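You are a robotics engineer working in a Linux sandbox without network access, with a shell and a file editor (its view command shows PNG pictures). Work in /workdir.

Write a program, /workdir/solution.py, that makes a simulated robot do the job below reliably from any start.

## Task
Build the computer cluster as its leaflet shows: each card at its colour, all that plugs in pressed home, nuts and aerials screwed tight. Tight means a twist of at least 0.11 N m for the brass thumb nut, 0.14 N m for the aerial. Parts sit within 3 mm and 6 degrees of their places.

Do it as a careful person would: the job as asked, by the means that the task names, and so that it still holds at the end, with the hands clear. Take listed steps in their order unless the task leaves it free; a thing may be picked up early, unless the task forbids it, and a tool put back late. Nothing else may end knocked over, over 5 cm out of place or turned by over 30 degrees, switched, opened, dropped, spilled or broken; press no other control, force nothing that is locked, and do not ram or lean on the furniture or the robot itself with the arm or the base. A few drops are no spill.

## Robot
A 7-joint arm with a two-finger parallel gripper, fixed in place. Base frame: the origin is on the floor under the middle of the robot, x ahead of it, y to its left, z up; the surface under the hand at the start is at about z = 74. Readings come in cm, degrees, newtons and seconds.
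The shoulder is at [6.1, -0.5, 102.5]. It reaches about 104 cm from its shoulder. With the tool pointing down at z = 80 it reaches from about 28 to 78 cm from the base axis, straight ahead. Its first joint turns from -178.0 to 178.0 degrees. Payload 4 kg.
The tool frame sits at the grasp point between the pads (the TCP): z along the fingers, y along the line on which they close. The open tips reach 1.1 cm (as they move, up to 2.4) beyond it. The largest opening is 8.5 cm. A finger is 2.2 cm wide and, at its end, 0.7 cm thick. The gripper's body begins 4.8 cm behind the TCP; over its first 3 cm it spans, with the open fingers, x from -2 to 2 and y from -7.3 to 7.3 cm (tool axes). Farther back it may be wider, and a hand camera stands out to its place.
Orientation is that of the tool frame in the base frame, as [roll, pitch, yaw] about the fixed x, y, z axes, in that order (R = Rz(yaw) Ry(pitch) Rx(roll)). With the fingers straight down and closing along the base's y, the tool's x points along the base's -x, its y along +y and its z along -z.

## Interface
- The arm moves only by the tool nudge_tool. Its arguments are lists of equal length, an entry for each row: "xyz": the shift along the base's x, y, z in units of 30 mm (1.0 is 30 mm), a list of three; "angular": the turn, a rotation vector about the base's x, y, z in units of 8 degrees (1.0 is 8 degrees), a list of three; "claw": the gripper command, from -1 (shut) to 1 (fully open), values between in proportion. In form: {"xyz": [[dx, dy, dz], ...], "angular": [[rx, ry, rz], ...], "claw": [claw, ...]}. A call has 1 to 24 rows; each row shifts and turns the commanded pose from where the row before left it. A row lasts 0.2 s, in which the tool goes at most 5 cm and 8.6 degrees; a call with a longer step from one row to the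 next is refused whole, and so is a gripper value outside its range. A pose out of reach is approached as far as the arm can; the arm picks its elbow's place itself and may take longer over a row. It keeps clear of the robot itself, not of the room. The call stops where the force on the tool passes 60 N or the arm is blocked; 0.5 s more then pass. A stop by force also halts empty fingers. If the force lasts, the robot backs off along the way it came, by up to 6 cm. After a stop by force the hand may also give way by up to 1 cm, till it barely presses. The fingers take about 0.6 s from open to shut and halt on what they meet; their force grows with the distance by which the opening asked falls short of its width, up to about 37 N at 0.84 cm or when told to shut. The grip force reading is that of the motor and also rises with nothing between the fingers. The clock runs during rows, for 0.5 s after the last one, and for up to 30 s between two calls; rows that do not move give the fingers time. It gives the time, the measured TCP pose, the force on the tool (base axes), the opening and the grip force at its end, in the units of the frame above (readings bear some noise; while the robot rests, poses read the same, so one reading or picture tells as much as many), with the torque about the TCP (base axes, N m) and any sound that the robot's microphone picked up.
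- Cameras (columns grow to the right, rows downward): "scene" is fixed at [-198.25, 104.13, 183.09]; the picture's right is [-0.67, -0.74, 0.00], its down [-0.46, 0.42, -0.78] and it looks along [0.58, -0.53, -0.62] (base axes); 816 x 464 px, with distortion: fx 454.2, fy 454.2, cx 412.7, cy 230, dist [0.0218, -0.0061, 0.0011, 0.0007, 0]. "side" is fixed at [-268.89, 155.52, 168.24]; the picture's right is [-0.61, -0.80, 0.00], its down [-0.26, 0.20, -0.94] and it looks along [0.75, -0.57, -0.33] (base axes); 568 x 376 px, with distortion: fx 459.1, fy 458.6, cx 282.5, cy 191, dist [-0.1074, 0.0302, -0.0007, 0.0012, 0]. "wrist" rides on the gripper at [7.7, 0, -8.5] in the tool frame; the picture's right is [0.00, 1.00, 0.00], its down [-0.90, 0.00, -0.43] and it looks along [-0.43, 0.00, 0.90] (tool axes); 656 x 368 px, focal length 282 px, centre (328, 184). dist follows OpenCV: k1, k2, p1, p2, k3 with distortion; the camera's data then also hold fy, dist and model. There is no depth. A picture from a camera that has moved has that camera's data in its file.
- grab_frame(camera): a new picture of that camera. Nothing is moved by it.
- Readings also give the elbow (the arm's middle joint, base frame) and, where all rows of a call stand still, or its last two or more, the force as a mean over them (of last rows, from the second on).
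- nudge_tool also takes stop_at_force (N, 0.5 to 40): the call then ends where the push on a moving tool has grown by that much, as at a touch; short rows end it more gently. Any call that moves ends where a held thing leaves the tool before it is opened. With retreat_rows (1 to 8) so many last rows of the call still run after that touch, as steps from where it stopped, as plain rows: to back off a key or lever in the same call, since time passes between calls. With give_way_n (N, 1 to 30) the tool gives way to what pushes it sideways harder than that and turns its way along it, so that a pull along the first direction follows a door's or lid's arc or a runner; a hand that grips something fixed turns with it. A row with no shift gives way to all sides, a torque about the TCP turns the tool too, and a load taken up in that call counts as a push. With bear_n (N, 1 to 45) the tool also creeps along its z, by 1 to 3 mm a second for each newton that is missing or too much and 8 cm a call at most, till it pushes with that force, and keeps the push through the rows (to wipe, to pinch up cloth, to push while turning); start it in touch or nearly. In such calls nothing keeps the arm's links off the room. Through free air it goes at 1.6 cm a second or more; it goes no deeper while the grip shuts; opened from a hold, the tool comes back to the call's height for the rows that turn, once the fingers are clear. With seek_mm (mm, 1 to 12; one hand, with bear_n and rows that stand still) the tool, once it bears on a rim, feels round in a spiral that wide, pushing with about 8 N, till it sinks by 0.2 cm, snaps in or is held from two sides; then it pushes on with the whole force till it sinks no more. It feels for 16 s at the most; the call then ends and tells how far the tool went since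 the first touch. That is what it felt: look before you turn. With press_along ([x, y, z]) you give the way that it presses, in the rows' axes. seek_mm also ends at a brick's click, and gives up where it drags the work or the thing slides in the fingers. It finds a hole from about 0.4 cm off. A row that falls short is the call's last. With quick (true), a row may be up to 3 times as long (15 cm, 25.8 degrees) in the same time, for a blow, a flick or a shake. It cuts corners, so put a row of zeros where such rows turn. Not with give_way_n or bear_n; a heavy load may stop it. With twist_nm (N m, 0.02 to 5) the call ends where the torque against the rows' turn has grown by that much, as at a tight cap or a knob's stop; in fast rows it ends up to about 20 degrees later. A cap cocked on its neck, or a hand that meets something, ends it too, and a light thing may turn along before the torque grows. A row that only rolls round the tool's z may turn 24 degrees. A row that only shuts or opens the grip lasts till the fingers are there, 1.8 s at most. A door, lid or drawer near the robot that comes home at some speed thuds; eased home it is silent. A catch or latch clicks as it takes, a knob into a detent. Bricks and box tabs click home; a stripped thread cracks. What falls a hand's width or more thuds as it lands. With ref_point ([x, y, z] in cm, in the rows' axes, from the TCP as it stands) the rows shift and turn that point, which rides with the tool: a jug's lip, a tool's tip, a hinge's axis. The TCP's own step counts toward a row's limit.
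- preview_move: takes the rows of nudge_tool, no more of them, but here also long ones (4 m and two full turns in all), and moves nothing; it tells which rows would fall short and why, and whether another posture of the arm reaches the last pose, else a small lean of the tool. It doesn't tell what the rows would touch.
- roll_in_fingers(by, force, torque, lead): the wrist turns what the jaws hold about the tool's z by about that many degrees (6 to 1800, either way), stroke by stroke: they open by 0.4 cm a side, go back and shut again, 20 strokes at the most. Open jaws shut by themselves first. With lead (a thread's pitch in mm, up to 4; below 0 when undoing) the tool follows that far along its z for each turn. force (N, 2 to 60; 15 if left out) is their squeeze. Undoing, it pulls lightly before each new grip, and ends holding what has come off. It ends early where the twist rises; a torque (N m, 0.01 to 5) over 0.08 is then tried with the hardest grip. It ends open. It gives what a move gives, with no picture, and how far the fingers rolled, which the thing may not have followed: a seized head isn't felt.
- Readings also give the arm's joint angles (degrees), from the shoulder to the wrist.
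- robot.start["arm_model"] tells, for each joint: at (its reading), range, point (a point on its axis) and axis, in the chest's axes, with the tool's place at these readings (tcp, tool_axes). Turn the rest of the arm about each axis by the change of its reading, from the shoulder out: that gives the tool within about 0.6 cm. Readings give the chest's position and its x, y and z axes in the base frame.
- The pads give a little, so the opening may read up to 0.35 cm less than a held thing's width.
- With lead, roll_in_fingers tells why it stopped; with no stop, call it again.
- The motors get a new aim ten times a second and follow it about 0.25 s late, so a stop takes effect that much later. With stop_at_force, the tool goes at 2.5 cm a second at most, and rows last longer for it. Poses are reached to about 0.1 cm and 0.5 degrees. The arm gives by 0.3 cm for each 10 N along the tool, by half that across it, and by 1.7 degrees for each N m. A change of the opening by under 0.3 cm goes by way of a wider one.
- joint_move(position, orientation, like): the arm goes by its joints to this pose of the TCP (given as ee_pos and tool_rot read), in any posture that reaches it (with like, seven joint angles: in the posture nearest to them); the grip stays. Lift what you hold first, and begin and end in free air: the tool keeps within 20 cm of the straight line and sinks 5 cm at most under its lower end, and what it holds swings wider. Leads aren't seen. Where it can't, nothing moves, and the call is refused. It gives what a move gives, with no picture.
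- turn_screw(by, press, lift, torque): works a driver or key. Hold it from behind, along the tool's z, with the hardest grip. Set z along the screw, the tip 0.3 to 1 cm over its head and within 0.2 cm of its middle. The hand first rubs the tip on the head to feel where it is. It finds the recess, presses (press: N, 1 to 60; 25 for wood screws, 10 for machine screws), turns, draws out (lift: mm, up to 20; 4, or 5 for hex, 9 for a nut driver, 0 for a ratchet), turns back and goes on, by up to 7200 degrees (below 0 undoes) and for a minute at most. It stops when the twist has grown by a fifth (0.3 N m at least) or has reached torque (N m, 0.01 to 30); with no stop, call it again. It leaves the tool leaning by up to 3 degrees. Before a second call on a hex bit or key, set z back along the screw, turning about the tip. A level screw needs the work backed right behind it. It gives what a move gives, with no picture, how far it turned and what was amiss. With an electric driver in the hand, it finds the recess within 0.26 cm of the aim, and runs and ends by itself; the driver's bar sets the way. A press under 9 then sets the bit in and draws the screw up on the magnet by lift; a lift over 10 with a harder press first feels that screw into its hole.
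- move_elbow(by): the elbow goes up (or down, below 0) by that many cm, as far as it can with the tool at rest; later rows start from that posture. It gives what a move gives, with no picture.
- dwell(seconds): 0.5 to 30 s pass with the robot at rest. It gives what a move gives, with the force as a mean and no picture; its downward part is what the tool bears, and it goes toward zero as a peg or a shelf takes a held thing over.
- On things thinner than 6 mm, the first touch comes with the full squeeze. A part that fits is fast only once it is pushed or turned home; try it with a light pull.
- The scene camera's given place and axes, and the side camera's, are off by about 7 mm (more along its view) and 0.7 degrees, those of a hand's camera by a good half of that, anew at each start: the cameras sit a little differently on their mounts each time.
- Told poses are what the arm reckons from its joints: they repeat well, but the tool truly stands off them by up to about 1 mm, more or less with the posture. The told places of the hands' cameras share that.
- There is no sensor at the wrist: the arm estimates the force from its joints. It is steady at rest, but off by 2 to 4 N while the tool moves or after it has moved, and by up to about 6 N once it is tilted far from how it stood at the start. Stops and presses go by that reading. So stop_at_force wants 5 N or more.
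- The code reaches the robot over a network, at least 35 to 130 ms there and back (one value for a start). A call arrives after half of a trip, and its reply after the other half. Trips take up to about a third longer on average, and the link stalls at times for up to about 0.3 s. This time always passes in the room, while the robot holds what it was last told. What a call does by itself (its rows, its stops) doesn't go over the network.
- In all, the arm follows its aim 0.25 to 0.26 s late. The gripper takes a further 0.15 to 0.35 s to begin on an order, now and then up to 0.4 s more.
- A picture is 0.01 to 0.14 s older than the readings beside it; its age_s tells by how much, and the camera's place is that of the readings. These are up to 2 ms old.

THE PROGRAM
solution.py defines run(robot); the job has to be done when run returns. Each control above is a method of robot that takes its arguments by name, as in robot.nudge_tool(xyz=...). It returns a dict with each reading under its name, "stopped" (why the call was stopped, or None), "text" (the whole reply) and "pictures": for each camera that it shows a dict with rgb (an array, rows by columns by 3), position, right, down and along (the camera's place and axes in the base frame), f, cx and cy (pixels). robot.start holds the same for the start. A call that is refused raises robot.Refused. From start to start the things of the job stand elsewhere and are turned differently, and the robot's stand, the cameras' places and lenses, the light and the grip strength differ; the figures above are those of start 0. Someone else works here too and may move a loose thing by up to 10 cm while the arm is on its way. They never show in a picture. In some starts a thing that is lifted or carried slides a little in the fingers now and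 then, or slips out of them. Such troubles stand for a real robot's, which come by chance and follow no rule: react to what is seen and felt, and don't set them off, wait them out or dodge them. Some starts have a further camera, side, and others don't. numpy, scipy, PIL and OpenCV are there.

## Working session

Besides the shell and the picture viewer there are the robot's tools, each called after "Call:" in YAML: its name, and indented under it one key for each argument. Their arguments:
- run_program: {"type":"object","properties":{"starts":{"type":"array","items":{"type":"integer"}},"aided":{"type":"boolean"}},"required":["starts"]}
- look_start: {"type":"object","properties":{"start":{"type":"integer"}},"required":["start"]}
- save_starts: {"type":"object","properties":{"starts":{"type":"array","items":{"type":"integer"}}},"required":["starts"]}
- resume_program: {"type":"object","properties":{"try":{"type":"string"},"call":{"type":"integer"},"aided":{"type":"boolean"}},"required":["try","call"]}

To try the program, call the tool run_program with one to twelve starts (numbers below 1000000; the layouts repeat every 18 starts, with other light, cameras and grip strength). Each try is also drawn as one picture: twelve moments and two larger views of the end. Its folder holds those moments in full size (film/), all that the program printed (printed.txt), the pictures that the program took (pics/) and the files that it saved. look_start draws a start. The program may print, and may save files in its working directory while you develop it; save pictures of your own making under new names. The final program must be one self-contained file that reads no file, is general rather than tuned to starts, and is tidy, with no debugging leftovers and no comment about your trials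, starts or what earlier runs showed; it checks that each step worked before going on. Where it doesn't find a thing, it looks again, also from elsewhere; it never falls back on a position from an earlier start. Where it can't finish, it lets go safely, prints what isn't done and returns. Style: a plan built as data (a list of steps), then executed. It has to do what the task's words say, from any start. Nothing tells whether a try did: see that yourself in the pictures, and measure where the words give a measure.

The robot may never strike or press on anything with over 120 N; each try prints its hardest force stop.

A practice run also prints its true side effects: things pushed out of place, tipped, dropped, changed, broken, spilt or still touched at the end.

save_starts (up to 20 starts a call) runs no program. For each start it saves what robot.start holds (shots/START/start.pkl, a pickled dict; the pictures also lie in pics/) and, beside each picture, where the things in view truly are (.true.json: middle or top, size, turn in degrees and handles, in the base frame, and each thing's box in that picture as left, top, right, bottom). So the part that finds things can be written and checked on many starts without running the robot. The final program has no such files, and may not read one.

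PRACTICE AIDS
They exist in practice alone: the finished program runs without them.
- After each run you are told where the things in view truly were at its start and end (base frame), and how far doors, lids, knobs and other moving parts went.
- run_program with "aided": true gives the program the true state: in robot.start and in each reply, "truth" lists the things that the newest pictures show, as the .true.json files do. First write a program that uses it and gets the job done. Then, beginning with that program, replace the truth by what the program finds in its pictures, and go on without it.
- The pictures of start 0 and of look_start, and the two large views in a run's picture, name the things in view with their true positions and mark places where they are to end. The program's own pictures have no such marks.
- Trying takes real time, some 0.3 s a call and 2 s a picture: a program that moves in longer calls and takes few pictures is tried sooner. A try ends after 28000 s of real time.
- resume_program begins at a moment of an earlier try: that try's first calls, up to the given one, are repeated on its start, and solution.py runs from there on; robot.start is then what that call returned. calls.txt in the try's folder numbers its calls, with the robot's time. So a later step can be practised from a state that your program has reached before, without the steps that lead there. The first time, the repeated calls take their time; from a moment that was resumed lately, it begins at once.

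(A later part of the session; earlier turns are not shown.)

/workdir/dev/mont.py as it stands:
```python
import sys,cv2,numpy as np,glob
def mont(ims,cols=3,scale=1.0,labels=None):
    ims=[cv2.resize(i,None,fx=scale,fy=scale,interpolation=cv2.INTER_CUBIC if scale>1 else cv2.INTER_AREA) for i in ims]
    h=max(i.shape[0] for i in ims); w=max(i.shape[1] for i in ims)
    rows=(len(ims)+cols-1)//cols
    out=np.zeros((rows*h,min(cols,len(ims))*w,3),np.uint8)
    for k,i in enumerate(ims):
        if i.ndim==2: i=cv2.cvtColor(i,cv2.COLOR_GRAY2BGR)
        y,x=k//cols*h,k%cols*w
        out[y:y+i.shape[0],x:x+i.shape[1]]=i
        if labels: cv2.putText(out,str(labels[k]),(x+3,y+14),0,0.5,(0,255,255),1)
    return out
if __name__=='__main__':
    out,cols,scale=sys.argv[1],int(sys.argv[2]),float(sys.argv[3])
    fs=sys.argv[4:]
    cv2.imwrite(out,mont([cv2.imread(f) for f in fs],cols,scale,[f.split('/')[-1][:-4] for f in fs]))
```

```bash
cd /workdir && cat src/i_builder.py; cat build.py dev/hooks.py
```

```text
# ---------------------------------------------------------------- the plan

PITCH = 0.08    # of the threads


@dataclass
class Step:
    """One part to put in: its seat on the chassis, how deep it enters, and how it is made fast."""
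    kind: Kind
    seat: tuple
    entry: float
    plug_force: float = 0.0     # N, for a part that plugs in
    twist: float = 0.0          # N m, for a part that is screwed on
    turns: int = 0              # of its thread

    @property
    def top(self):
        """The middle of the seated part's top."""
        return self.seat + EZ * self.kind.shape.high[2]


def make_plan(slots):
    """The leaflet's steps in their order, given the slot for each colour of card."""
    return [
        Step(POWER, (-5.2, -6.9, 1.15), entry=0.75, plug_force=30),
        Step(RADIO, (5.2, -6.9, 1.15), entry=0.75, plug_force=30),
        Step(FILTER, (-13.4, 0, BOARD_TOP), entry=1.55),
        Step(FAN, (-10.2, 0, BOARD_TOP), entry=1.55),
        *(Step(DRIVE, (x, 0, BOARD_TOP), entry=2.15, plug_force=20) for x in (13.4, 10.4)),
        *(Step(CARDS[colour], (x, 0, 1.2), entry=4.25, plug_force=30) for colour, x in slots.items()),
        Step(BAR, (0, -1.4, 9.6), entry=1.4),
        *(Step(NUT, (*post, 10.4), entry=0.6, twist=0.17, turns=6) for post in POSTS),
        *(Step(STICK, (x, 1.4, 8.8), entry=0.75, plug_force=22) for x in SLOTS),
        *(Step(AERIAL, (*jack, 3.0), entry=0.8, twist=0.2, turns=3) for jack in JACKS),
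    ]


# ---------------------------------------------------------------- carrying it out

ATTEMPTS = 8


class Builder:
    """Carries out the steps of a plan."""

    def __init__(self, robot, plan):
        self.arm = Arm(robot)
        self.scene = Scene(step.kind for step in plan)
        self.scout = Scout(self.arm, self.scene)
        self.held_width = 0.0

    @property
    def holds(self):
        return abs(self.arm.opening - self.held_width) < 0.4

    def planner(self, part):
        return GripPlanner(self.arm, part.kind, self.scene.bodies(part))

    def seat(self, step):
        """Where the part is let go: in its seat, or on the start of its thread."""
        place = raised(pose(step.seat), step.turns * PITCH)
        return Site(place, self.scene.chassis, step.entry, easy_lean=20, roll=80 if step.twist else 0)

    def upright_over(self, point, bearings, opening, *without):
        """A free, upright pose with the finger tips at a point of the chassis, or None."""
        arm, others = self.arm, self.scene.bodies(*without)
        tools = [self.scene.chassis.at @ hand_pose(point + EZ * finger_tip(opening), bearing) for bearing in bearings]
        free = [tool for tool in tools if arm.reaches(raised(tool, 2))
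                and clearance(hand_shape(opening), tool, others) > 0.3]
        return min(free, key=lambda tool: abs(arm.attitude(tool)[0] - arm.attitude(arm.at)[0]), default=None)

    def bring_within_reach(self, plan):
        """Slides the chassis a little by its rails, if an upright hand does not reach all its seats."""
        arm, chassis = self.arm, self.scene.chassis
        tools = [hand_pose(step.top + EZ * (0 if step.twist else 4.5), 0) for step in plan]
        others = self.scene.bodies(chassis)
        room = clearance(CHASSIS.shape, chassis.at, others, 3)
        shifts, turns = np.arange(-3, 3.1, 0.5), np.radians(np.arange(-12, 13, 2))
        moves = [(x, y, 0, 0, 0, yaw) for x in shifts for y in shifts for yaw in turns if np.hypot(x, y) < 3.1]
        places = (moved(chassis.at, move) for move in sorted(moves, key=lambda move: norm([*move[:2], 20 * move[5]])))
        goal = next((at for at in places if all(arm.spans(at @ tool) for tool in tools)
                     and clearance(CHASSIS.shape, at, others, 3) >= room), chassis.at)
        debug("reach", step_between(chassis.at, goal))
        tool = self.upright_over(np.array([SLOTS[1], 0, RAIL_TOP - 0.5]), (0, 180), WIDEST)
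        if tool is None or np.allclose(goal, chassis.at):
            return
        self.scout.travel(raised(tool, 2))
        arm.creep(raised(tool, 2), tool)
        arm.set_opening(0)
        try:
            arm.glide(goal @ inverse(chassis.at) @ arm.at, stride=0.3, stop_at_force=30)
        finally:
            self.let_go(WIDEST)
            chassis.put(goal)
        self.scout.locate(chassis)

    def pick(self, part, stance):
        """Grips a part as the stance says, after a last look at it, and lifts it clear."""
        arm, scene = self.arm, self.scene
        view = self.scout.look(withdrawn(stance.tool, 5))
        for other in scene.held_by(part.holder) if part.holder in scene.racks else ():
            if other is not part and norm(other.middle - part.middle) < 5:
                scene.follow(other, [view])
        if not scene.follow(part, [view]) or apart(part.at @ stance.grip.tool, stance.tool)[0] > 1:
            self.scout.locate(part)
            raise Setback("it was not where it had been seen")
        tool = part.at @ stance.grip.tool
        if part.holder:
            tool = pose(tool[:3, 3], (levelled(part.at) @ stance.grip.tool)[:3, :3])
        arm.set_opening(stance.opening)
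        arm.creep(withdrawn(tool, 4), tool)
        place = inverse(arm.at) @ part.at
        arm.set_opening(0)
        debug("gripped", part, stance.grip.width, arm.opening)
        if not -0.4 < arm.opening - stance.grip.width < 0.3:
            self.let_go(stance.opening)
            self.scout.locate(part)
            raise Setback("the fingers did not close on it as they should")
        between = centred(place, stance.grip.tool)
        upright = pose(part.at[:3, 3] - apply(arm.at, between[:3, 3])) @ arm.at if part.holder else arm.at
        part.place, part.holder, self.held_width = between, arm, arm.opening
        arm.glide(upright, raised(upright, 3), stride=0.8)

    def let_go(self, opening):
        self.arm.set_opening(opening)
        for part in self.scene.held_by(self.arm):
            part.put(part.at)
            part.quality = 0
        self.arm.glide(withdrawn(self.arm.at, 4), stride=1.5)

    def stopovers(self, part):
        """The sites at which a part can be put down on its way: upright ones, and ones where it lies."""
        spot = self.scene.clear_spot(part, self.arm.shoulder)
        upright, *lying = [[Site(spot @ turn(EZ, yaw) @ rest) for yaw in range(0, 360, 45)]
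                           for rest in part.kind.rests]
        pockets = [Site(inverse(holder.at) @ at, holder, 1.3) for holder, at in self.scene.free_pockets(part.kind)]
        return (upright if part.kind.stands else []) + pockets, sum(lying, [])

    def fetch(self, part, goal):
        """Picks a part up, and gives the site to take it to: the goal, or one at which to grip it anew."""
        if part.missing or not (part.holder or part.quality):
            self.scout.locate(part)
        planner, start = self.planner(part), Site(levelled(part.at) if part.holder else part.at)

        def destinations():
            yield goal
            upright, lying = self.stopovers(part)
            yield from upright
            yield from (site for site in lying if any(planner.best(site, onward) for onward in [goal, *upright]))

        for site in destinations():
            if chosen := planner.best(start, site):
                debug("plan", part, chosen, site is goal)
                part.put(part.at @ inverse(start.at) @ chosen[1].at, part.holder)
                self.pick(part, chosen[1])
                return site
        part.quality = 0
        raise Setback("no grip was found for it")

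    def stance_for(self, part, site):
        return self.planner(part).stance(Grip(inverse(part.place), self.held_width), site)

    def put_in(self, part, site, plug_force=0, search=3):
        """Brings the held part over a site, feels it in and lets go; tells whether it snapped home."""
        arm, scene = self.arm, self.scene
        stance = self.stance_for(part, site)
        if not stance:
            raise Setback("it cannot be put there as it is held")
        twin = inverse(site.at) @ stance.at
        self.scout.travel(raised(stance.tool, site.entry + 2.5))
        for rise in (1.8, 0.7):
            view = self.scout.look()
            if not self.holds:
                raise Setback("it has left the fingers")
            scene.follow_in_fingers(part, view)
            if site.holder and (not scene.follow(site.holder, [view]) or apart(site.at @ twin, stance.at)[0] > 1):
                self.scout.locate(site.holder)
                raise Setback(f"the {site.holder.kind.name} was not where it had been seen")
            arm.creep(raised(site.at @ twin @ inverse(part.place), site.entry + rise))
        debug("before", part, site.at)
        if not plug_force:
            arm.touch(raised(arm.at, (site.at - part.at)[2, 3] - 0.15))
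            debug("seek", part, (part.at - site.at)[:3, 3], arm.reply)
        if plug_force or site.holder and (part.at - site.at)[2, 3] > site.entry / 2:
            arm.nudge(bear_n=plug_force or TOUCH, seek_mm=search, press_along=[0, 0, -1])
            debug("seek", part, (part.at - site.at)[:3, 3], arm.reply)
        snapped = "snap" in str(arm.reply.get("heard"))
        if site.holder and not snapped and (part.at - site.at)[2, 3] > site.entry / 2:
            arm.glide(raised(arm.at, 1.5), stride=1)
            raise Setback("it did not go in")
        self.let_go(stance.opening)
        part.put(site.at @ twin, site.holder)
        return snapped

    def confirm(self, part):
        """Checks by sight that a part is in its place on the chassis."""
        scene, view = self.scene, self.scout.look(self.arm.at)
        if not scene.follow(scene.chassis, [view]):
            self.scout.locate(scene.chassis)
        if not scene.shows(part, [view]) and not scene.shows(part, self.scout.look_round(part, 20, 2)):
            part.put(part.at)
            raise Setback("it is not in its place")

    def press_down(self, part, step):
        """Presses on a part with the shut fingers, and feels by its height that it is home."""
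        arm = self.arm
        tool = self.upright_over(step.top, range(0, 360, 45), 0, part)
        if tool is None:
            raise Setback("there is no room to press on it")
        self.scout.travel(raised(tool, 3))
        arm.set_opening(0)
        arm.glide(raised(tool, 2.5))
        arm.touch(raised(tool, -0.8))
        if step.plug_force:
            arm.nudge(np.zeros((10, 6)), bear_n=step.plug_force)
        excess = arm.at[2, 3] - tool[2, 3]
        debug("pressed", part, excess, arm.reply.get("heard"), arm.reply["contact_force"])
        arm.glide(raised(arm.at, 3), stride=1.5)
        if abs(excess) > 0.3:
            part.put(raised(part.at, excess))
            raise Setback("it does not sit at its height")

    def tighten(self, part, step):
        """Screws on a part that stands on its thread, till the twist is reached."""
        arm = self.arm
        chosen = self.planner(part).best(Site(part.at, entry=-1, easy_lean=0.1, roll=80))
        if not chosen or lean_of(chosen[1].tool) > 2:
            raise Setback("the upright hand does not get to it")
        stance = chosen[1]
        self.scout.travel(withdrawn(stance.tool, 4))
        arm.set_opening(stance.opening)
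        arm.creep(withdrawn(stance.tool, 1.5), stance.tool)
        turns, tight = 0, False
        while not tight and turns < step.turns + 4 and arm.opening > stance.grip.width - 0.4:
            arm.creep(raised(stance.tool, -PITCH * min(turns, step.turns)))
            reply = arm.call("roll_in_fingers", by=480, torque=step.twist, lead=10 * PITCH)
            debug("roll", part, step_between(stance.tool, arm.at)[:3], reply)
            turns += max(reply["fingers rolled"], 60) / 360
            tight = "torque asked" in str(reply["stopped"])
        self.let_go(stance.opening)
        if not tight:
            raise Setback("it did not come tight")
        part.place = pose(step.seat)

    def attempt(self, part, step, failures):
        seat, snapped = self.seat(step), False
        for _ in range(4):
            if part.holder is self.scene.chassis:
                break
            if part.holder is self.arm and not self.stance_for(part, seat):
                self.put_aside()
            site = seat if part.holder is self.arm else self.fetch(part, seat)
            snapped = self.put_in(part, site, step.plug_force * (site is seat), min(3 + 2 * failures, 7))
        else:
            raise Setback("it could not be turned upright")
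        self.confirm(part)
        if step.twist:
            self.tighten(part, step)
        elif not snapped:
            self.press_down(part, step)

    def put_aside(self):
        """Puts down what the fingers hold, on a clear spot or in its rack."""
        for part in self.scene.held_by(self.arm):
            for site in sum(self.stopovers(part), []):
                with contextlib.suppress(Setback):
                    if part.holder is self.arm:
                        self.put_in(part, site)
                self.check_hold()

    def check_hold(self):
        """Notes a part that has left the fingers as missing below the hand."""
        for part in self.scene.held_by(self.arm):
            self.arm.nudge()
            if not self.holds:
                part.put(pose([*part.middle[:2], TABLE]))
                part.missing = True

    def carry_out(self, step):
        """Does a step, trying again and in other ways where it does not work."""
        scene = self.scene
        part = min((part for part in scene.parts if part.kind is step.kind and part.holder is not scene.chassis),
                   key=lambda part: part.missing)
        for failures in range(ATTEMPTS):
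            try:
                if failures in (3, 6):
                    self.put_aside()
                    self.scout.take_stock_again()
                return self.attempt(part, step, failures)
            except Setback as setback:
                print(f"{part.kind.name}: {setback}")
                debug("SETBACK", part, setback)
                self.check_hold()
        raise Setback(f"the {part.kind.name} could not be put in")

    def stand_clear(self):
        with contextlib.suppress(Setback):
            self.put_aside()
        with contextlib.suppress(Setback):
            self.scout.travel(self.scout.above(self.arm.at, TABLE + 25))


def run(robot):
    plan = make_plan(dict(zip(CARDS, SLOTS)))
    builder = Builder(robot, plan)
    try:
        plan = make_plan(builder.scout.take_stock())
        debug("step", 0, builder)
        with contextlib.suppress(Setback):
            builder.bring_within_reach(plan)
        while plan:
            debug("step", 19 - len(plan), builder)
            builder.carry_out(plan[0])
            plan.pop(0)
        print("The cluster is built.")
    except Setback as setback:
        print(f"Stopped, as {setback}. Not done:", ", ".join(step.kind.name for step in plan))
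    builder.stand_clear()
import os,sys,glob,re
src='\n'.join(open(f).read() for f in sorted(glob.glob('/workdir/src/*.py')))
if sys.argv[1:2]==['final']:
    src=''.join(l for l in src.splitlines(True) if not l.lstrip().startswith('debug('))
else:
    a=sys.argv[1:]; src+=''.join('\n%s=%s'%(k,os.environ.get(k,v)) for k,v in (('LAST',99),('SKIP',0),('DROP',0)))+'\nRESUME=%r\n'%((a[0],int(a[1]),int(a[2])) if a else None,)+open('/workdir/dev/hooks.py').read()
    if a: print([l for l in open('/workdir/runs/%s/log.txt'%a[0]) if '=== STEP %s '%a[1] in l])
compile(src,'solution.py','exec'); open('/workdir/solution.py','w').write(src); print(len(src.splitlines()),'lines')
# development hooks: logging, saving views and states
import pickle,time,os,resource
np.set_printoptions(suppress=True,linewidth=200,precision=2)
DEV=dict(truth=[],calls=0,pics=0,t=0,log=open('log.txt','w'),t0=time.time())
TN={'chassis':'cluster chassis','fan':'cluster fan','drive':'storage drive','thumb nut':'brass thumb nut',**{c+' card':c+' computer card' for c in CARDS}}
class Proxy:
    def __init__(s,r): s._r=r; s.start=r.start; s.Refused=r.Refused
    def __getattr__(s,n):
        f=getattr(s._r,n)
        def g(**kw):
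            d=f(**kw); DEV['calls']+=1
            if 'truth' in d: DEV['truth']=d['truth']
            if n=='grab_frame':
                p=dict(d['pictures']['wrist']); p['rgb']=cv2.imencode('.png',p['rgb'])[1]
                with open('views.pkl','ab') as o: pickle.dump(dict(p=p,w=DEV.get('w',8.5),truth=d.get('truth'),call=DEV['calls'],state=state(DEV['b']) if 'b' in DEV else None),o)
                DEV['pics']+=1
            elif 'time_s' in d:
                DEV['t']=d['time_s']; DEV['w']=d['grip_width']
                if (d.get('heard') or d['stopped']) and 'bear_n' not in kw and n!='roll_in_fingers': log('  !',n,d.get('heard'),d['stopped'],d['ee_pos'],d['contact_force'],d['grip_width'])
            return d
        return g
PLAN=make_plan(dict(zip(CARDS, SLOTS)))
def things(b): s=b.scene; return [s.chassis,s.leaflet,*s.racks,*s.parts]
def state(b,full=False):
    T=things(b); H=T+[b.arm]
    return dict(clear=b.scene.clear_spots if full else None,lens=(b.scene.lens.offset,b.scene.lens.gain),arm=b.arm.at,aperture=b.arm.aperture,things=[{**{k:v for k,v in vars(t).items() if k not in('kind','holder')},'holder':None if t.holder is None else H.index(t.holder)} for t in T])
def restore(b,st):
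    T=things(b); H=T+[b.arm]; b.scene.lens.offset,b.scene.lens.gain=st['lens']; b.arm.aperture=st['aperture']; b.scene.clear_spots=st.get('clear')
    for t,d in zip(T,st['things']): vars(t).update(d); t.holder=None if d['holder'] is None else H[d['holder']]
def log(*a): print('%4d p%d c%d'%(DEV['t'],DEV['pics']-1,DEV['calls']),*[('%.2f'%x if isinstance(x,float) else x) for x in a],file=DEV['log'],flush=True)
def terr(th,at):
    k=th.kind; m=apply(at,(0,0,5.6) if k is CHASSIS else k.shape.middle); L=[t for t in DEV['truth'] if t['name']==TN.get(k.name,k.name)]
    if not L: return ''
    t=min(L,key=lambda t:norm(m-t['centre'])); return 'ERR %s yaw%.0f tilt%.0f/%d'%(m-t['centre'],(bearing_of(at[:3,0])-t['yaw']+90)%180-90,np.degrees(np.arccos(min(1,at[2,2]))),t['tilt'])
def debug(tag,*a):
    if tag=='step':
        if a[0]>=LAST: raise Setback('enough')
        DEV['b']=a[1]; pickle.dump(state(a[1],True),open('state%d.pkl'%a[0],'wb')); log('=== STEP',a[0],PLAN[a[0]].kind.name if a[0]<len(PLAN) else '','real %d cpu %d mem %d'%(time.time()-DEV['t0'],time.process_time(),resource.getrusage(0).ru_maxrss/1024))
    elif tag in('follow','pocket','spot','inspect','held','confirm'):
        th,score,at=a[:3]
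        if at is None: return log(tag,th.kind.name,'hidden')
        d=step_between(th.at if th.place is not None else at,at); R=th.holder.at[:3,:3] if th.holder else np.eye(3)
        log(tag,th.kind.name,float(score),*(['at',apply(at,th.kind.shape.middle),at[2,:3]] if tag in('spot','inspect') else []),'d',d[:3]@R,np.round(np.degrees(d[3:]@R),1),terr(th,at),*a[3:])
    elif tag=='plan':
        c=a[1]; log(tag,a[0].kind.name,c and 'cost %.2f w%.1f grip %s '%(c[0],c[1].grip.width,apply(c[1].grip.tool,EZ*finger_tip(c[1].grip.width)))+' | '.join('lean%.0f roll%.0f open%.1f c%.2f'%(lean_of(s.tool),DEV['b'].arm.attitude(s.tool)[0],s.opening,s.cost) for s in c[1:]),*a[2:])
    elif tag=='before': log(tag,a[0].kind.name,step_between(a[1],a[0].at)[:3],terr(a[0],a[0].at))
    elif tag in('seek','roll'):
        r=a[2]; log(tag,a[0].kind.name,a[1],(r['stopped'] or '')[:60].replace('stopped in row 1: ',''),r.get('heard'),r.get('the tool went since the first touch',r.get('fingers rolled')),'F',r['contact_force'],'w',r['grip_width'],'j7',r['joint angles'][6],terr(a[0],a[0].at))
    else: log(tag,*[x.kind.name if isinstance(x,Thing) else x for x in a])
_run=run
def run(robot):
    try:
        if not RESUME: return _run(Proxy(robot))
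        b=Builder(Proxy(robot),PLAN); restore(b,pickle.load(open('/workdir/runs/%s/state%d.pkl'%RESUME[:2],'rb')))
        for n in range(RESUME[1],RESUME[2]):
            debug('step',n,b)
            if n==0: b.bring_within_reach(PLAN)
            try: b.carry_out(PLAN[n])
            except Setback as e: print('FAILED',n,e); break
        else: debug('step',RESUME[2],b)
        b.stand_clear()
    finally: log('end real %d'%(time.time()-DEV['t0']))

if os.environ.get('SKIP') or SKIP:
    ATTEMPTS=SKIP; _co=Builder.carry_out
    def co(self,step):
        try: _co(self,step)
        except Setback as e: print('SKIPPED',e); log('SKIPPED',e); self.put_aside()
    Builder.carry_out=co
```

```bash
cd /workdir; cat dev/D.py dev/ed.py dev/pics.py; ls runs/015_start21; wc -l runs/015_*/log.txt
```

```text
import pickle,sys,types,time,glob,os
os.environ.setdefault('OMP_NUM_THREADS','1'); os.environ.setdefault('OPENBLAS_NUM_THREADS','1')
for f in sorted(glob.glob('/workdir/src/*.py')): exec(compile(open(f).read(),f,'exec'))
from mont import mont
U=np.array([1,-1,0])/2**.5; V=np.array([1,1,0])/2**.5
np.set_printoptions(suppress=True,linewidth=200,precision=3)
def uvz(u,v,z): return U*u+V*v+EZ*z
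STARTS=[0,1,2,3,4,5,6,8,9,10,12,13,14,15]
NAMES={'cluster chassis':CHASSIS,'dust filter':FILTER,'cluster fan':FAN,'locking bar':BAR,'boot stick':STICK,'storage drive':DRIVE,'power module':POWER,'radio module':RADIO,'brass thumb nut':NUT,'aerial':AERIAL,**{c+' computer card':k for c,k in CARDS.items()}}
def true_pose(t):
    k=NAMES[t['name']]; R=turn(EZ,t['yaw'])
    if 'card' in t['name']: R=R@turn(EY,2.7)
    if t['tilt']>80: R=R@turn(EX,90)
    return pose(t['centre'])@R@pose(-k.shape.middle if k is not CHASSIS else (0,0,-5.6))
def dataset(n,cal=True):
    S=pickle.load(open('/workdir/data/s%d.pkl'%n,'rb')); lens=Lens(); c=np.vstack([s['pictures']['wrist']['rgb'][::4,::4].reshape(-1,3) for s in S[:6]]).astype(np.float32); c=c[(c[:,1]>1.04*c[:,0])&(c[:,1]<1.35*c[:,0])&(c[:,1]>70)]; lens.gain=np.float32(MAT[:3])/np.median(c,0)
    if cal: lens.offset=pickle.load(open('/workdir/data/cal.pkl','rb'))[n][0]
    Vs=[]; T=[]
    for s in S:
        v=View(s['pictures']['wrist'],s['read']['grip_width'],lens); v.tag=s['tag']; v.truth=s['truth']; Vs.append(v)
        if v.tag in('survey','cal'):
            for t in s['truth']:
                if t['name'] in NAMES and not any(t['name']==q['name'] and norm(np.subtract(t['centre'],q['centre']))<1 for q in T): T.append(t)
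    return Vs,[(NAMES[t['name']],true_pose(t)) for t in T]
def draw(v,bodies,others=[],scale=3,pad=12,reach=2,size=None):
    outs=[(Outline(v,s,a,bodies[:i]+bodies[i+1:]+others,3),a) for i,(s,a) in enumerate(bodies)]
    px=[v.project(apply(at,o.points)) for o,at in outs]; allp=np.vstack(px)
    if not len(allp): return np.zeros((10,10,3),np.uint8)
    lo=np.maximum(allp.min(0)-pad,0).astype(int); hi=(allp.max(0)+pad).astype(int); crop=v.rgb[lo[1]:hi[1],lo[0]:hi[0],::-1]
    if size: scale=min(size[0]/crop.shape[1],size[1]/crop.shape[0])
    im=cv2.resize(crop,None,fx=scale,fy=scale,interpolation=cv2.INTER_CUBIC); im=(255*(im/255.)**0.75).astype(np.uint8)
    for (o,at),p in zip(outs,px):
        off,w=o.match(at,reach)
        for q,a,b in zip(p,off,w): cv2.circle(im,tuple(np.round(((q-lo+.5)*scale-.5)*16).astype(int).tolist()),14,(0,255,0) if b>0 and abs(a)<.7 else (255,0,255),-1,cv2.LINE_AA,4)
    return np.ascontiguousarray(im[::-1,::-1])
def show(ims,cols,labels=None,name='a'): cv2.imwrite('/workdir/v/%s.png'%name,mont(ims,cols,1,labels))

def full_truth(n,T):
    cal=pickle.load(open('/workdir/data/cal.pkl','rb')); tr=[a for k,a in T if k is CHASSIS][0]; T=[(k,pose(cal[n][1][:3,3]-tr[:3,3])@a) for k,a in T]
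    f=[a for k,a in T if k is FILTER][0]; f=pose(np.r_[f[:2,3],74])@turn(EZ,-45)
    return T+[(RACKS[k],f@pose((x-29.3,y-8.58,0))) for k,(x,y) in enumerate(((-26.53,6.53),(26.5,8.58),(-26.53,-13),(31,-1.98),(26.5,-13.03)))]
def err(k,a,T):
    L=[(norm(apply(a,k.shape.middle)-apply(b,k.shape.middle)),min(apart(a@t,b)[1] for t in k.twins(2))) for q,b in T if q is k]
    return min(L) if L else (-1,-1)

class FakeArm:
    at=None
def load_run(name):
    L=[]
    with open('/workdir/runs/%s/views.pkl'%name,'rb') as f:
        while True:
            try: L.append(pickle.load(f))
            except EOFError: return L
KIT=[POWER,RADIO,FILTER,FAN,DRIVE,DRIVE,*CARDS.values(),BAR,NUT,NUT,*[STICK]*4,AERIAL,AERIAL]
def scene_of(st):
    s=Scene(KIT); arm=FakeArm(); arm.at=st['arm']; T=[s.chassis,s.leaflet,*s.racks,*s.parts]; H=T+[arm]; s.lens.offset,s.lens.gain=st['lens']
    for t,d in zip(T,st['things']): vars(t).update(d); t.holder=None if d['holder'] is None else H[d['holder']]
    s.arm=arm; return s
def view_of(rec,lens):
    p=dict(rec['p']); p['rgb']=cv2.imdecode(p['rgb'],1); v=View(p,rec['w'],lens); v.truth=rec['truth']; return v
HOOK=[lambda *a:None]
def debug(*a): HOOK[0](*a)
def sub(f,a,b,n=1):
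    import glob
    f=glob.glob('/workdir/src/%s*.py'%f)[0] if len(f)==1 else f
    s=open(f).read(); assert s.count(a)>=1,(f,a); s=s.replace(a,b) if n==0 else s.replace(a,b,n); open(f,'w').write(s)
def between(f,a,b,new):
    import glob
    f=glob.glob('/workdir/src/%s*.py'%f)[0] if len(f)==1 else f
    s=open(f).read(); i=s.index(a); j=s.index(b,i+1) if b else len(s); open(f,'w').write(s[:i]+new+s[j:])
from D import *
# usage: pics.py cols run:pic ...
ims=[];lab=[];C={}
for a in sys.argv[2:]:
    r,ps=a.split(':'); r=r.replace('_','_start'); L=C.setdefault(r,None) or load_run(r)
    for p in ps.split(','):
        ims.append(np.ascontiguousarray(cv2.imdecode(L[int(p)]['p']['rgb'],1)[::-1,::-1,::-1])); lab.append(a.split(':')[0]+':'+p)
c=int(sys.argv[1]); k=min(1,2.1/c)
show([cv2.resize(i,None,fx=k,fy=k,interpolation=cv2.INTER_AREA) for i in ims],c,lab)
calls.txt
film
film.png
log.txt
pics
printed.txt
solution.py
state0.pkl
state1.pkl
state10.pkl
state11.pkl
state12.pkl
state13.pkl
state14.pkl
state15.pkl
state16.pkl
state17.pkl
state18.pkl
state2.pkl
state3.pkl
state4.pkl
state5.pkl
state6.pkl
state7.pkl
state8.pkl
state9.pkl
views.pkl
   333 runs/015_start18/log.txt
   338 runs/015_start21/log.txt
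   340 runs/015_start23/log.txt
     3 runs/015_start24/log.txt
   333 runs/015_start25/log.txt
   313 runs/015_start28/log.txt
   323 runs/015_start29/log.txt
   354 runs/015_start31/log.txt
  2337 total
```

```bash
cd /workdir && awk '/=== STEP 6 /,/=== STEP 11 /' runs/015_start21/log.txt | cut -c1-220
```

```text
 330 p43 c177 === STEP 6 red card real 397 cpu 41 mem 247
 338 p45 c181 inspect red card 0.42 at [28.99 69.23 78.59] [-0.04  0.    1.  ] d [-0.6  -0.1   0.42] [1.8 1.5 0.6] ERR [-0.01 -0.07 -0.01] yaw-0 tilt2/3 [0.36 0.42 0.37 0.41]
 338 p45 c181 plan red card cost 2.08 w1.6 grip [0.   1.05 7.05] lean8 roll-27 open2.4 c0.78 | lean7 roll-13 open3.4 c0.23 True
 346 p46 c183 follow red card 0.47 d [-0.03  0.05 -0.  ] [0.  0.  0.5] ERR [-0.04 -0.02 -0.01] yaw0 tilt2/3
 352 p46 c186 gripped red card 1.60 1.59
 358 p47 c190 held red card 0.57 d [ 0.28 -0.04  0.21] [-0.4  2.5  0.1] ERR [-0.14 -0.02  0.13] yaw-0 tilt3/4 0.43
 358 p47 c190 follow chassis 0.58 d [ 0.01 -0.03 -0.  ] [ 0. -0. -0.] ERR [-0.05 -0.04  0.03] yaw-0 tilt0/0
 362 p48 c192 held red card 0.59 d [ 0.38 -0.02  0.4 ] [-0.3  3.5 -0.1] ERR [-0.14 -0.08 -0.08] yaw-0 tilt4/4 0.46
 362 p48 c192 follow chassis 0.56 d [ 0.01  0.02 -0.  ] [-0. -0. -0.] ERR [-0.04 -0.02  0.03] yaw-0 tilt0/0
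 363 p48 c193 before red card [-0.07 -0.13  4.93] ERR [-0.18 -0.25  0.32] yaw0 tilt1/4
 380 p48 c194 seek red card [0.02 0.02 4.24]  None [0.0, -0.1, -0.04] F [-0.1, 2.0, 7.1] w 1.59 j7 -8.30 ERR [-0.21 -0.19  0.24] yaw0 tilt1/5
 381 p48 c195 SETBACK red card it did not go in
 384 p49 c199 held red card 0.56 d [ 0.49 -0.01  0.32] [-0.5  4.3  0.1] ERR [-0.08 -0.04 -0.03] yaw-0 tilt4/4 0.46
 384 p49 c199 follow chassis 0.61 d [ 0.01 -0.   -0.  ] [ 0. -0.  0.] ERR [-0.04 -0.02  0.02] yaw-0 tilt0/0
 387 p50 c201 held red card 0.57 d [ 0.43 -0.03  0.36] [-0.6  4.  -0.1] ERR [-0.09 -0.03 -0.06] yaw-0 tilt4/4 0.43
 387 p50 c201 follow chassis 0.58 d [-0.02  0.02  0.  ] [-0. -0. -0.] ERR [-0.05  0.    0.03] yaw-0 tilt0/0
 389 p50 c203 before red card [-0.07  0.04  4.98] ERR [-0.14 -0.18  0.27] yaw1 tilt1/4
 407 p50 c204 seek red card [ 0.4 -0.2  4.2]  None [0.13, -0.43, -0.07] F [4.3, 6.5, 7.8] w 1.59 j7 -6.60 ERR [ 0.02 -0.23  0.19] yaw-0 tilt2/4
 408 p50 c205 SETBACK red card it did not go in
 411 p51 c209 held red card 0.57 d [ 0.56 -0.05  0.36] [-0.2  5.2 -0.5] ERR [-0.11 -0.06 -0.06] yaw0 tilt5/6 0.41
 411 p51 c209 follow chassis 0.59 d [ 0.04 -0.06 -0.01] [-0. -0.  0.] ERR [-0.01 -0.06  0.02] yaw-0 tilt0/0
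 413 p52 c211 held red card 0.60 d [ 0.08 -0.04 -0.06] [ 0.5  0.7 -0.4] ERR [-0.13 -0.05 -0.03] yaw0 tilt1/1 0.59
 413 p52 c211 follow chassis 0.60 d [-0.05 -0.01  0.  ] [ 0.  0. -0.] ERR [-0.06 -0.07  0.02] yaw-0 tilt0/0
 415 p52 c212 before red card [ 0.1  -0.01  4.94] ERR [-0.03 -0.1  -0.07] yaw-1 tilt0/1
 427 p52 c213 seek red card [ 0.07  0.03 -0.08] it sank and bears again, or is held from t snap [-0.06, 0.15, -0.61] F [-0.1, -0.6, 0.9] w 1.59 j7 -10.10 ERR [-0.09 -0.02 -0.09] yaw-0 tilt1/1
 432 p53 c218 follow chassis 0.56 d [0.03 0.08 0.01] [-0. -0. -0.] ERR [-0.03  0.    0.03] yaw-0 tilt0/0
 432 p53 c218 confirm red card 0.63 d [-0.01  0.    0.  ] [-0.  -0.7 -0. ] ERR [-0.13  0.02  0.01] yaw-0 tilt1/1
 432 p53 c218 === STEP 7 yellow card real 609 cpu 47 mem 247
 432 p53 c218 plan yellow card cost 4.14 w1.6 grip [0.   0.08 7.36] lean15 roll-35 open2.4 c0.55 | lean15 roll-11 open2.1 c2.80 True
 435 p54 c220 follow blue card 0.68 d [-0.03 -0.    0.  ] [-0.   0.6  0.1] ERR [-0.08 -0.03 -0.02] yaw-0 tilt3/3
 435 p54 c220 follow yellow card 0.58 d [ 0.   -0.02 -0.  ] [0.  0.4 0.1] ERR [ 0.01 -0.07 -0.01] yaw0 tilt2/3
 442 p54 c223 gripped yellow card 1.60 1.64
 447 p55 c227 held yellow card 0.62 d [ 0.12 -0.02  0.03] [-0.2  0.8 -0.6] ERR [ 0.02 -0.1   0.09] yaw1 tilt1/2 0.60
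 447 p55 c227 follow chassis 0.57 d [-0.02 -0.01  0.  ] [-0.  -0.   0.1] ERR [-0.06 -0.01  0.03] yaw0 tilt0/0
 451 p56 c229 held yellow card 0.65 d [ 0.09 -0.01  0.04] [-0.3  0.8 -0.5] ERR [ 0.06 -0.08 -0.01] yaw0 tilt1/2 0.63
 451 p56 c229 follow chassis 0.54 d [-0.01 -0.02  0.  ] [-0. -0. -0.] ERR [-0.07 -0.03  0.04] yaw-0 tilt0/0
 452 p56 c230 before yellow card [ 0.03 -0.02  4.96] ERR [ 0.05 -0.15  0.06] yaw0 tilt0/2
 472 p56 c231 seek yellow card [ 0.09 -0.02  0.38]  None [0.01, 0.07, -0.23] F [-0.4, -4.7, 9.5] w 1.59 j7 -11.30 ERR [ 0.01 -0.14  0.09] yaw-0 tilt0/0
 477 p57 c235 follow chassis 0.55 d [0.   0.03 0.01] [-0. -0.  0.] ERR [-0.06  0.    0.05] yaw-0 tilt0/0
 477 p57 c235 confirm yellow card 0.72 d [-0.    0.    0.42] [-0.  -0.1 -0.5] ERR [-0.07 -0.09  0.14] yaw1 tilt0/0
 484 p57 c239   ! nudge_tool None stopped in row 12: the force on the tool changed by as much as was asked; the commanded pose now lies on the row's line, as far along as the tool got [40.55, 48.46, 86.31] [-1.2, -1.5, 2
 487 p57 c240 pressed yellow card -0.07 snap [-6.7, -8.3, 29.7]
 488 p57 c241 === STEP 8 green card real 730 cpu 49 mem 247
 488 p57 c241 plan green card cost 2.59 w1.6 grip [0.   0.   7.65] lean7 roll-26 open3.4 c0.05 | lean7 roll-7 open2.1 c1.51 True
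 491 p58 c244 follow green card 0.64 d [ 0.04  0.05 -0.  ] [-0.1 -0.1 -0.2] ERR [-0.12  0.   -0.02] yaw-0 tilt3/3
 496 p58 c247 gripped green card 1.60 1.64
 501 p59 c251 held green card 0.57 d [ 0.05 -0.01 -0.04] [-0.6  0.4  0.1] ERR [ 0.1  -0.18  0.03] yaw-0 tilt1/2 0.56
 501 p59 c251 follow chassis 0.59 d [-0.03 -0.06 -0.  ] [-0.  -0.  -0.1] ERR [-0.09 -0.06  0.04] yaw-0 tilt0/0
 505 p60 c253 held green card 0.58 d [ 0.09 -0.01 -0.02] [-0.4  0.6 -0.1] ERR [ 0.08 -0.13  0.02] yaw-0 tilt1/2 0.58
 505 p60 c253 follow chassis 0.56 d [ 0.03  0.07 -0.  ] [-0.  -0.   0.1] ERR [-0.06  0.01  0.04] yaw-0 tilt0/0
 507 p60 c255 before green card [-0.06  0.01  4.94] ERR [ 0.04 -0.15  0.06] yaw0 tilt0/2
 514 p60 c256 seek green card [-0.12  0.59 -0.23] it sank and bears again, or is held from t None [-0.06, 0.29, -4.45] F [-1.0, -3.1, 3.0] w 1.59 j7 -4.80 ERR [ 0.1  -0.16 -0.01] yaw0 tilt1/3
 518 p61 c260 follow chassis 0.47 d [-0.    0.01  0.  ] [-0.  0. -0.] ERR [-0.06  0.01  0.05] yaw-0 tilt0/0
 518 p61 c260 confirm green card 0.46 d [-0.01  0.    0.15] [-0.  -1.7  0. ] ERR [ 0.11 -0.55  0.37] yaw-0 tilt2/5
 526 p61 c264   ! nudge_tool None stopped in row 14: the force on the tool changed by as much as was asked; the commanded pose now lies on the row's line, as far along as the tool got [42.83, 46.22, 85.8] [0.8, -1.4, 3.2
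 529 p61 c265 pressed green card -0.23 None [-4.6, -10.2, 30.6]
 530 p61 c266 === STEP 9 blue card real 805 cpu 51 mem 247
 530 p61 c266 plan blue card cost 3.79 w1.6 grip [0.   0.08 7.36] lean15 roll-33 open3.4 c0.20 | lean15 roll-4 open2.1 c2.80 True
 533 p62 c269 follow blue card 0.63 d [ 0.    0.01 -0.  ] [ 0.  -0.3 -0. ] ERR [-0.08 -0.01 -0.01] yaw-0 tilt2/3
 539 p62 c272 gripped blue card 1.60 1.64
 544 p63 c276 held blue card 0.66 d [-0.03 -0.02  0.09] [ 0.2 -0.2 -0.3] ERR [ 0.03 -0.12 -0.05] yaw0 tilt0/2 0.65
 544 p63 c276 follow chassis 0.45 d [ 0.12 -0.05 -0.  ] [-0.  -0.  -0.1] ERR [ 0.06 -0.04  0.04] yaw-0 tilt0/0
 549 p64 c279 held blue card 0.65 d [ 0.   -0.01  0.09] [-0.4  0.1 -0.4] ERR [ 0.04 -0.12 -0.02] yaw0 tilt1/2 0.63
 549 p64 c279 follow chassis 0.45 d [-0.13  0.07 -0.01] [-0.   0.   0.1] ERR [-0.07  0.03  0.03] yaw0 tilt0/0
 551 p64 c280 before blue card [-0.08 -0.06  4.87] ERR [-0.   -0.13  0.09] yaw-0 tilt1/2
 557 p64 c281 seek blue card [ 0.24 -0.1   0.02] it sank and bears again, or is held from t snap [0.09, -0.14, -4.27] F [-1.9, -1.7, 1.7] w 1.59 j7 -3.00 ERR [ 0.04 -0.1   0.04] yaw0 tilt1/1
 562 p65 c286 follow chassis 0.49 d [ 0.01 -0.03  0.  ] [ 0.  0. -0.] ERR [-0.06 -0.    0.03] yaw-0 tilt0/0
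 562 p65 c286 confirm blue card 0.71 d [ 0.    0.01 -0.03] [-0.1  0.6  0.1] ERR [-0.1  -0.05 -0.01] yaw0 tilt0/1
 562 p65 c286 === STEP 10 locking bar real 868 cpu 54 mem 247
 568 p67 c290 inspect locking bar 0.70 at [14.61 48.77 74.39] [0. 0. 1.] d [-0.46  0.29 -0.  ] [0. 0. 0.] ERR [-0.09 -0.03 -0.01] yaw0 tilt0/0 [0.7  0.63 0.7  0.63]
 568 p67 c290 plan locking bar cost 2.26 w1.5 grip [ 0.   -0.    0.09] lean0 roll67 open2.7 c0.25 | lean0 roll82 open3.3 c0.84 True
 571 p68 c292 follow locking bar 0.83 d [0.11 0.01 0.  ] [-0.  -0.  -0.1] ERR [ 0.02 -0.02 -0.01] yaw0 tilt0/0
 579 p68 c295 gripped locking bar 1.49 1.48
 584 p69 c299 held locking bar 0.70 d [ 0.04 -0.13 -0.03] [-0.7 -0.7 -0.2] ERR [-0.08 -0.1   0.07] yaw0 tilt1/0 0.66
 584 p69 c299 follow chassis 0.56 d [0.01 0.01 0.01] [ 0.  -0.   0.1] ERR [-0.05  0.01  0.04] yaw0 tilt0/0
 585 p70 c301 held locking bar 0.71 d [ 0.07 -0.1  -0.03] [-0.5 -0.4 -0.2] ERR [-0.1  -0.05  0.  ] yaw0 tilt1/0 0.70
 585 p70 c301 follow chassis 0.58 d [-0.    0.02  0.  ] [ 0.  -0.  -0.1] ERR [-0.05  0.02  0.04] yaw0 tilt0/0
 587 p70 c302 before locking bar [-0.    0.02  2.1 ] ERR [ 0.05 -0.04  0.04] yaw0 tilt0/0
 590 p70 c303 seek locking bar [ 0.05  0.04 -0.01]  None None F [-0.9, -1.5, 5.5] w 1.48 j7 70.00 ERR [ 0.   -0.01  0.03] yaw0 tilt0/0
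 594 p71 c307 follow chassis 0.57 d [-0.04 -0.05  0.  ] [ 0. -0.  0.] ERR [-0.1  -0.04  0.05] yaw0 tilt0/0
 594 p71 c307 confirm locking bar 0.78 d [-0.06 -0.04  0.02] [ 0.1 -0.4  0.1] ERR [-0.16 -0.1   0.06] yaw0 tilt1/0
 601 p71 c311   ! nudge_tool None stopped in row 14: the force on the tool changed by as much as was asked; the commanded pose now lies on the row's line, as far along as the tool got [40.57, 46.28, 86.8] [-2.6, -1.4, 2.
 601 p71 c311 pressed locking bar -0.05 None [-2.6, -1.4, 2.9]
 602 p71 c312 === STEP 11 thumb nut real 931 cpu 58 mem 247
```

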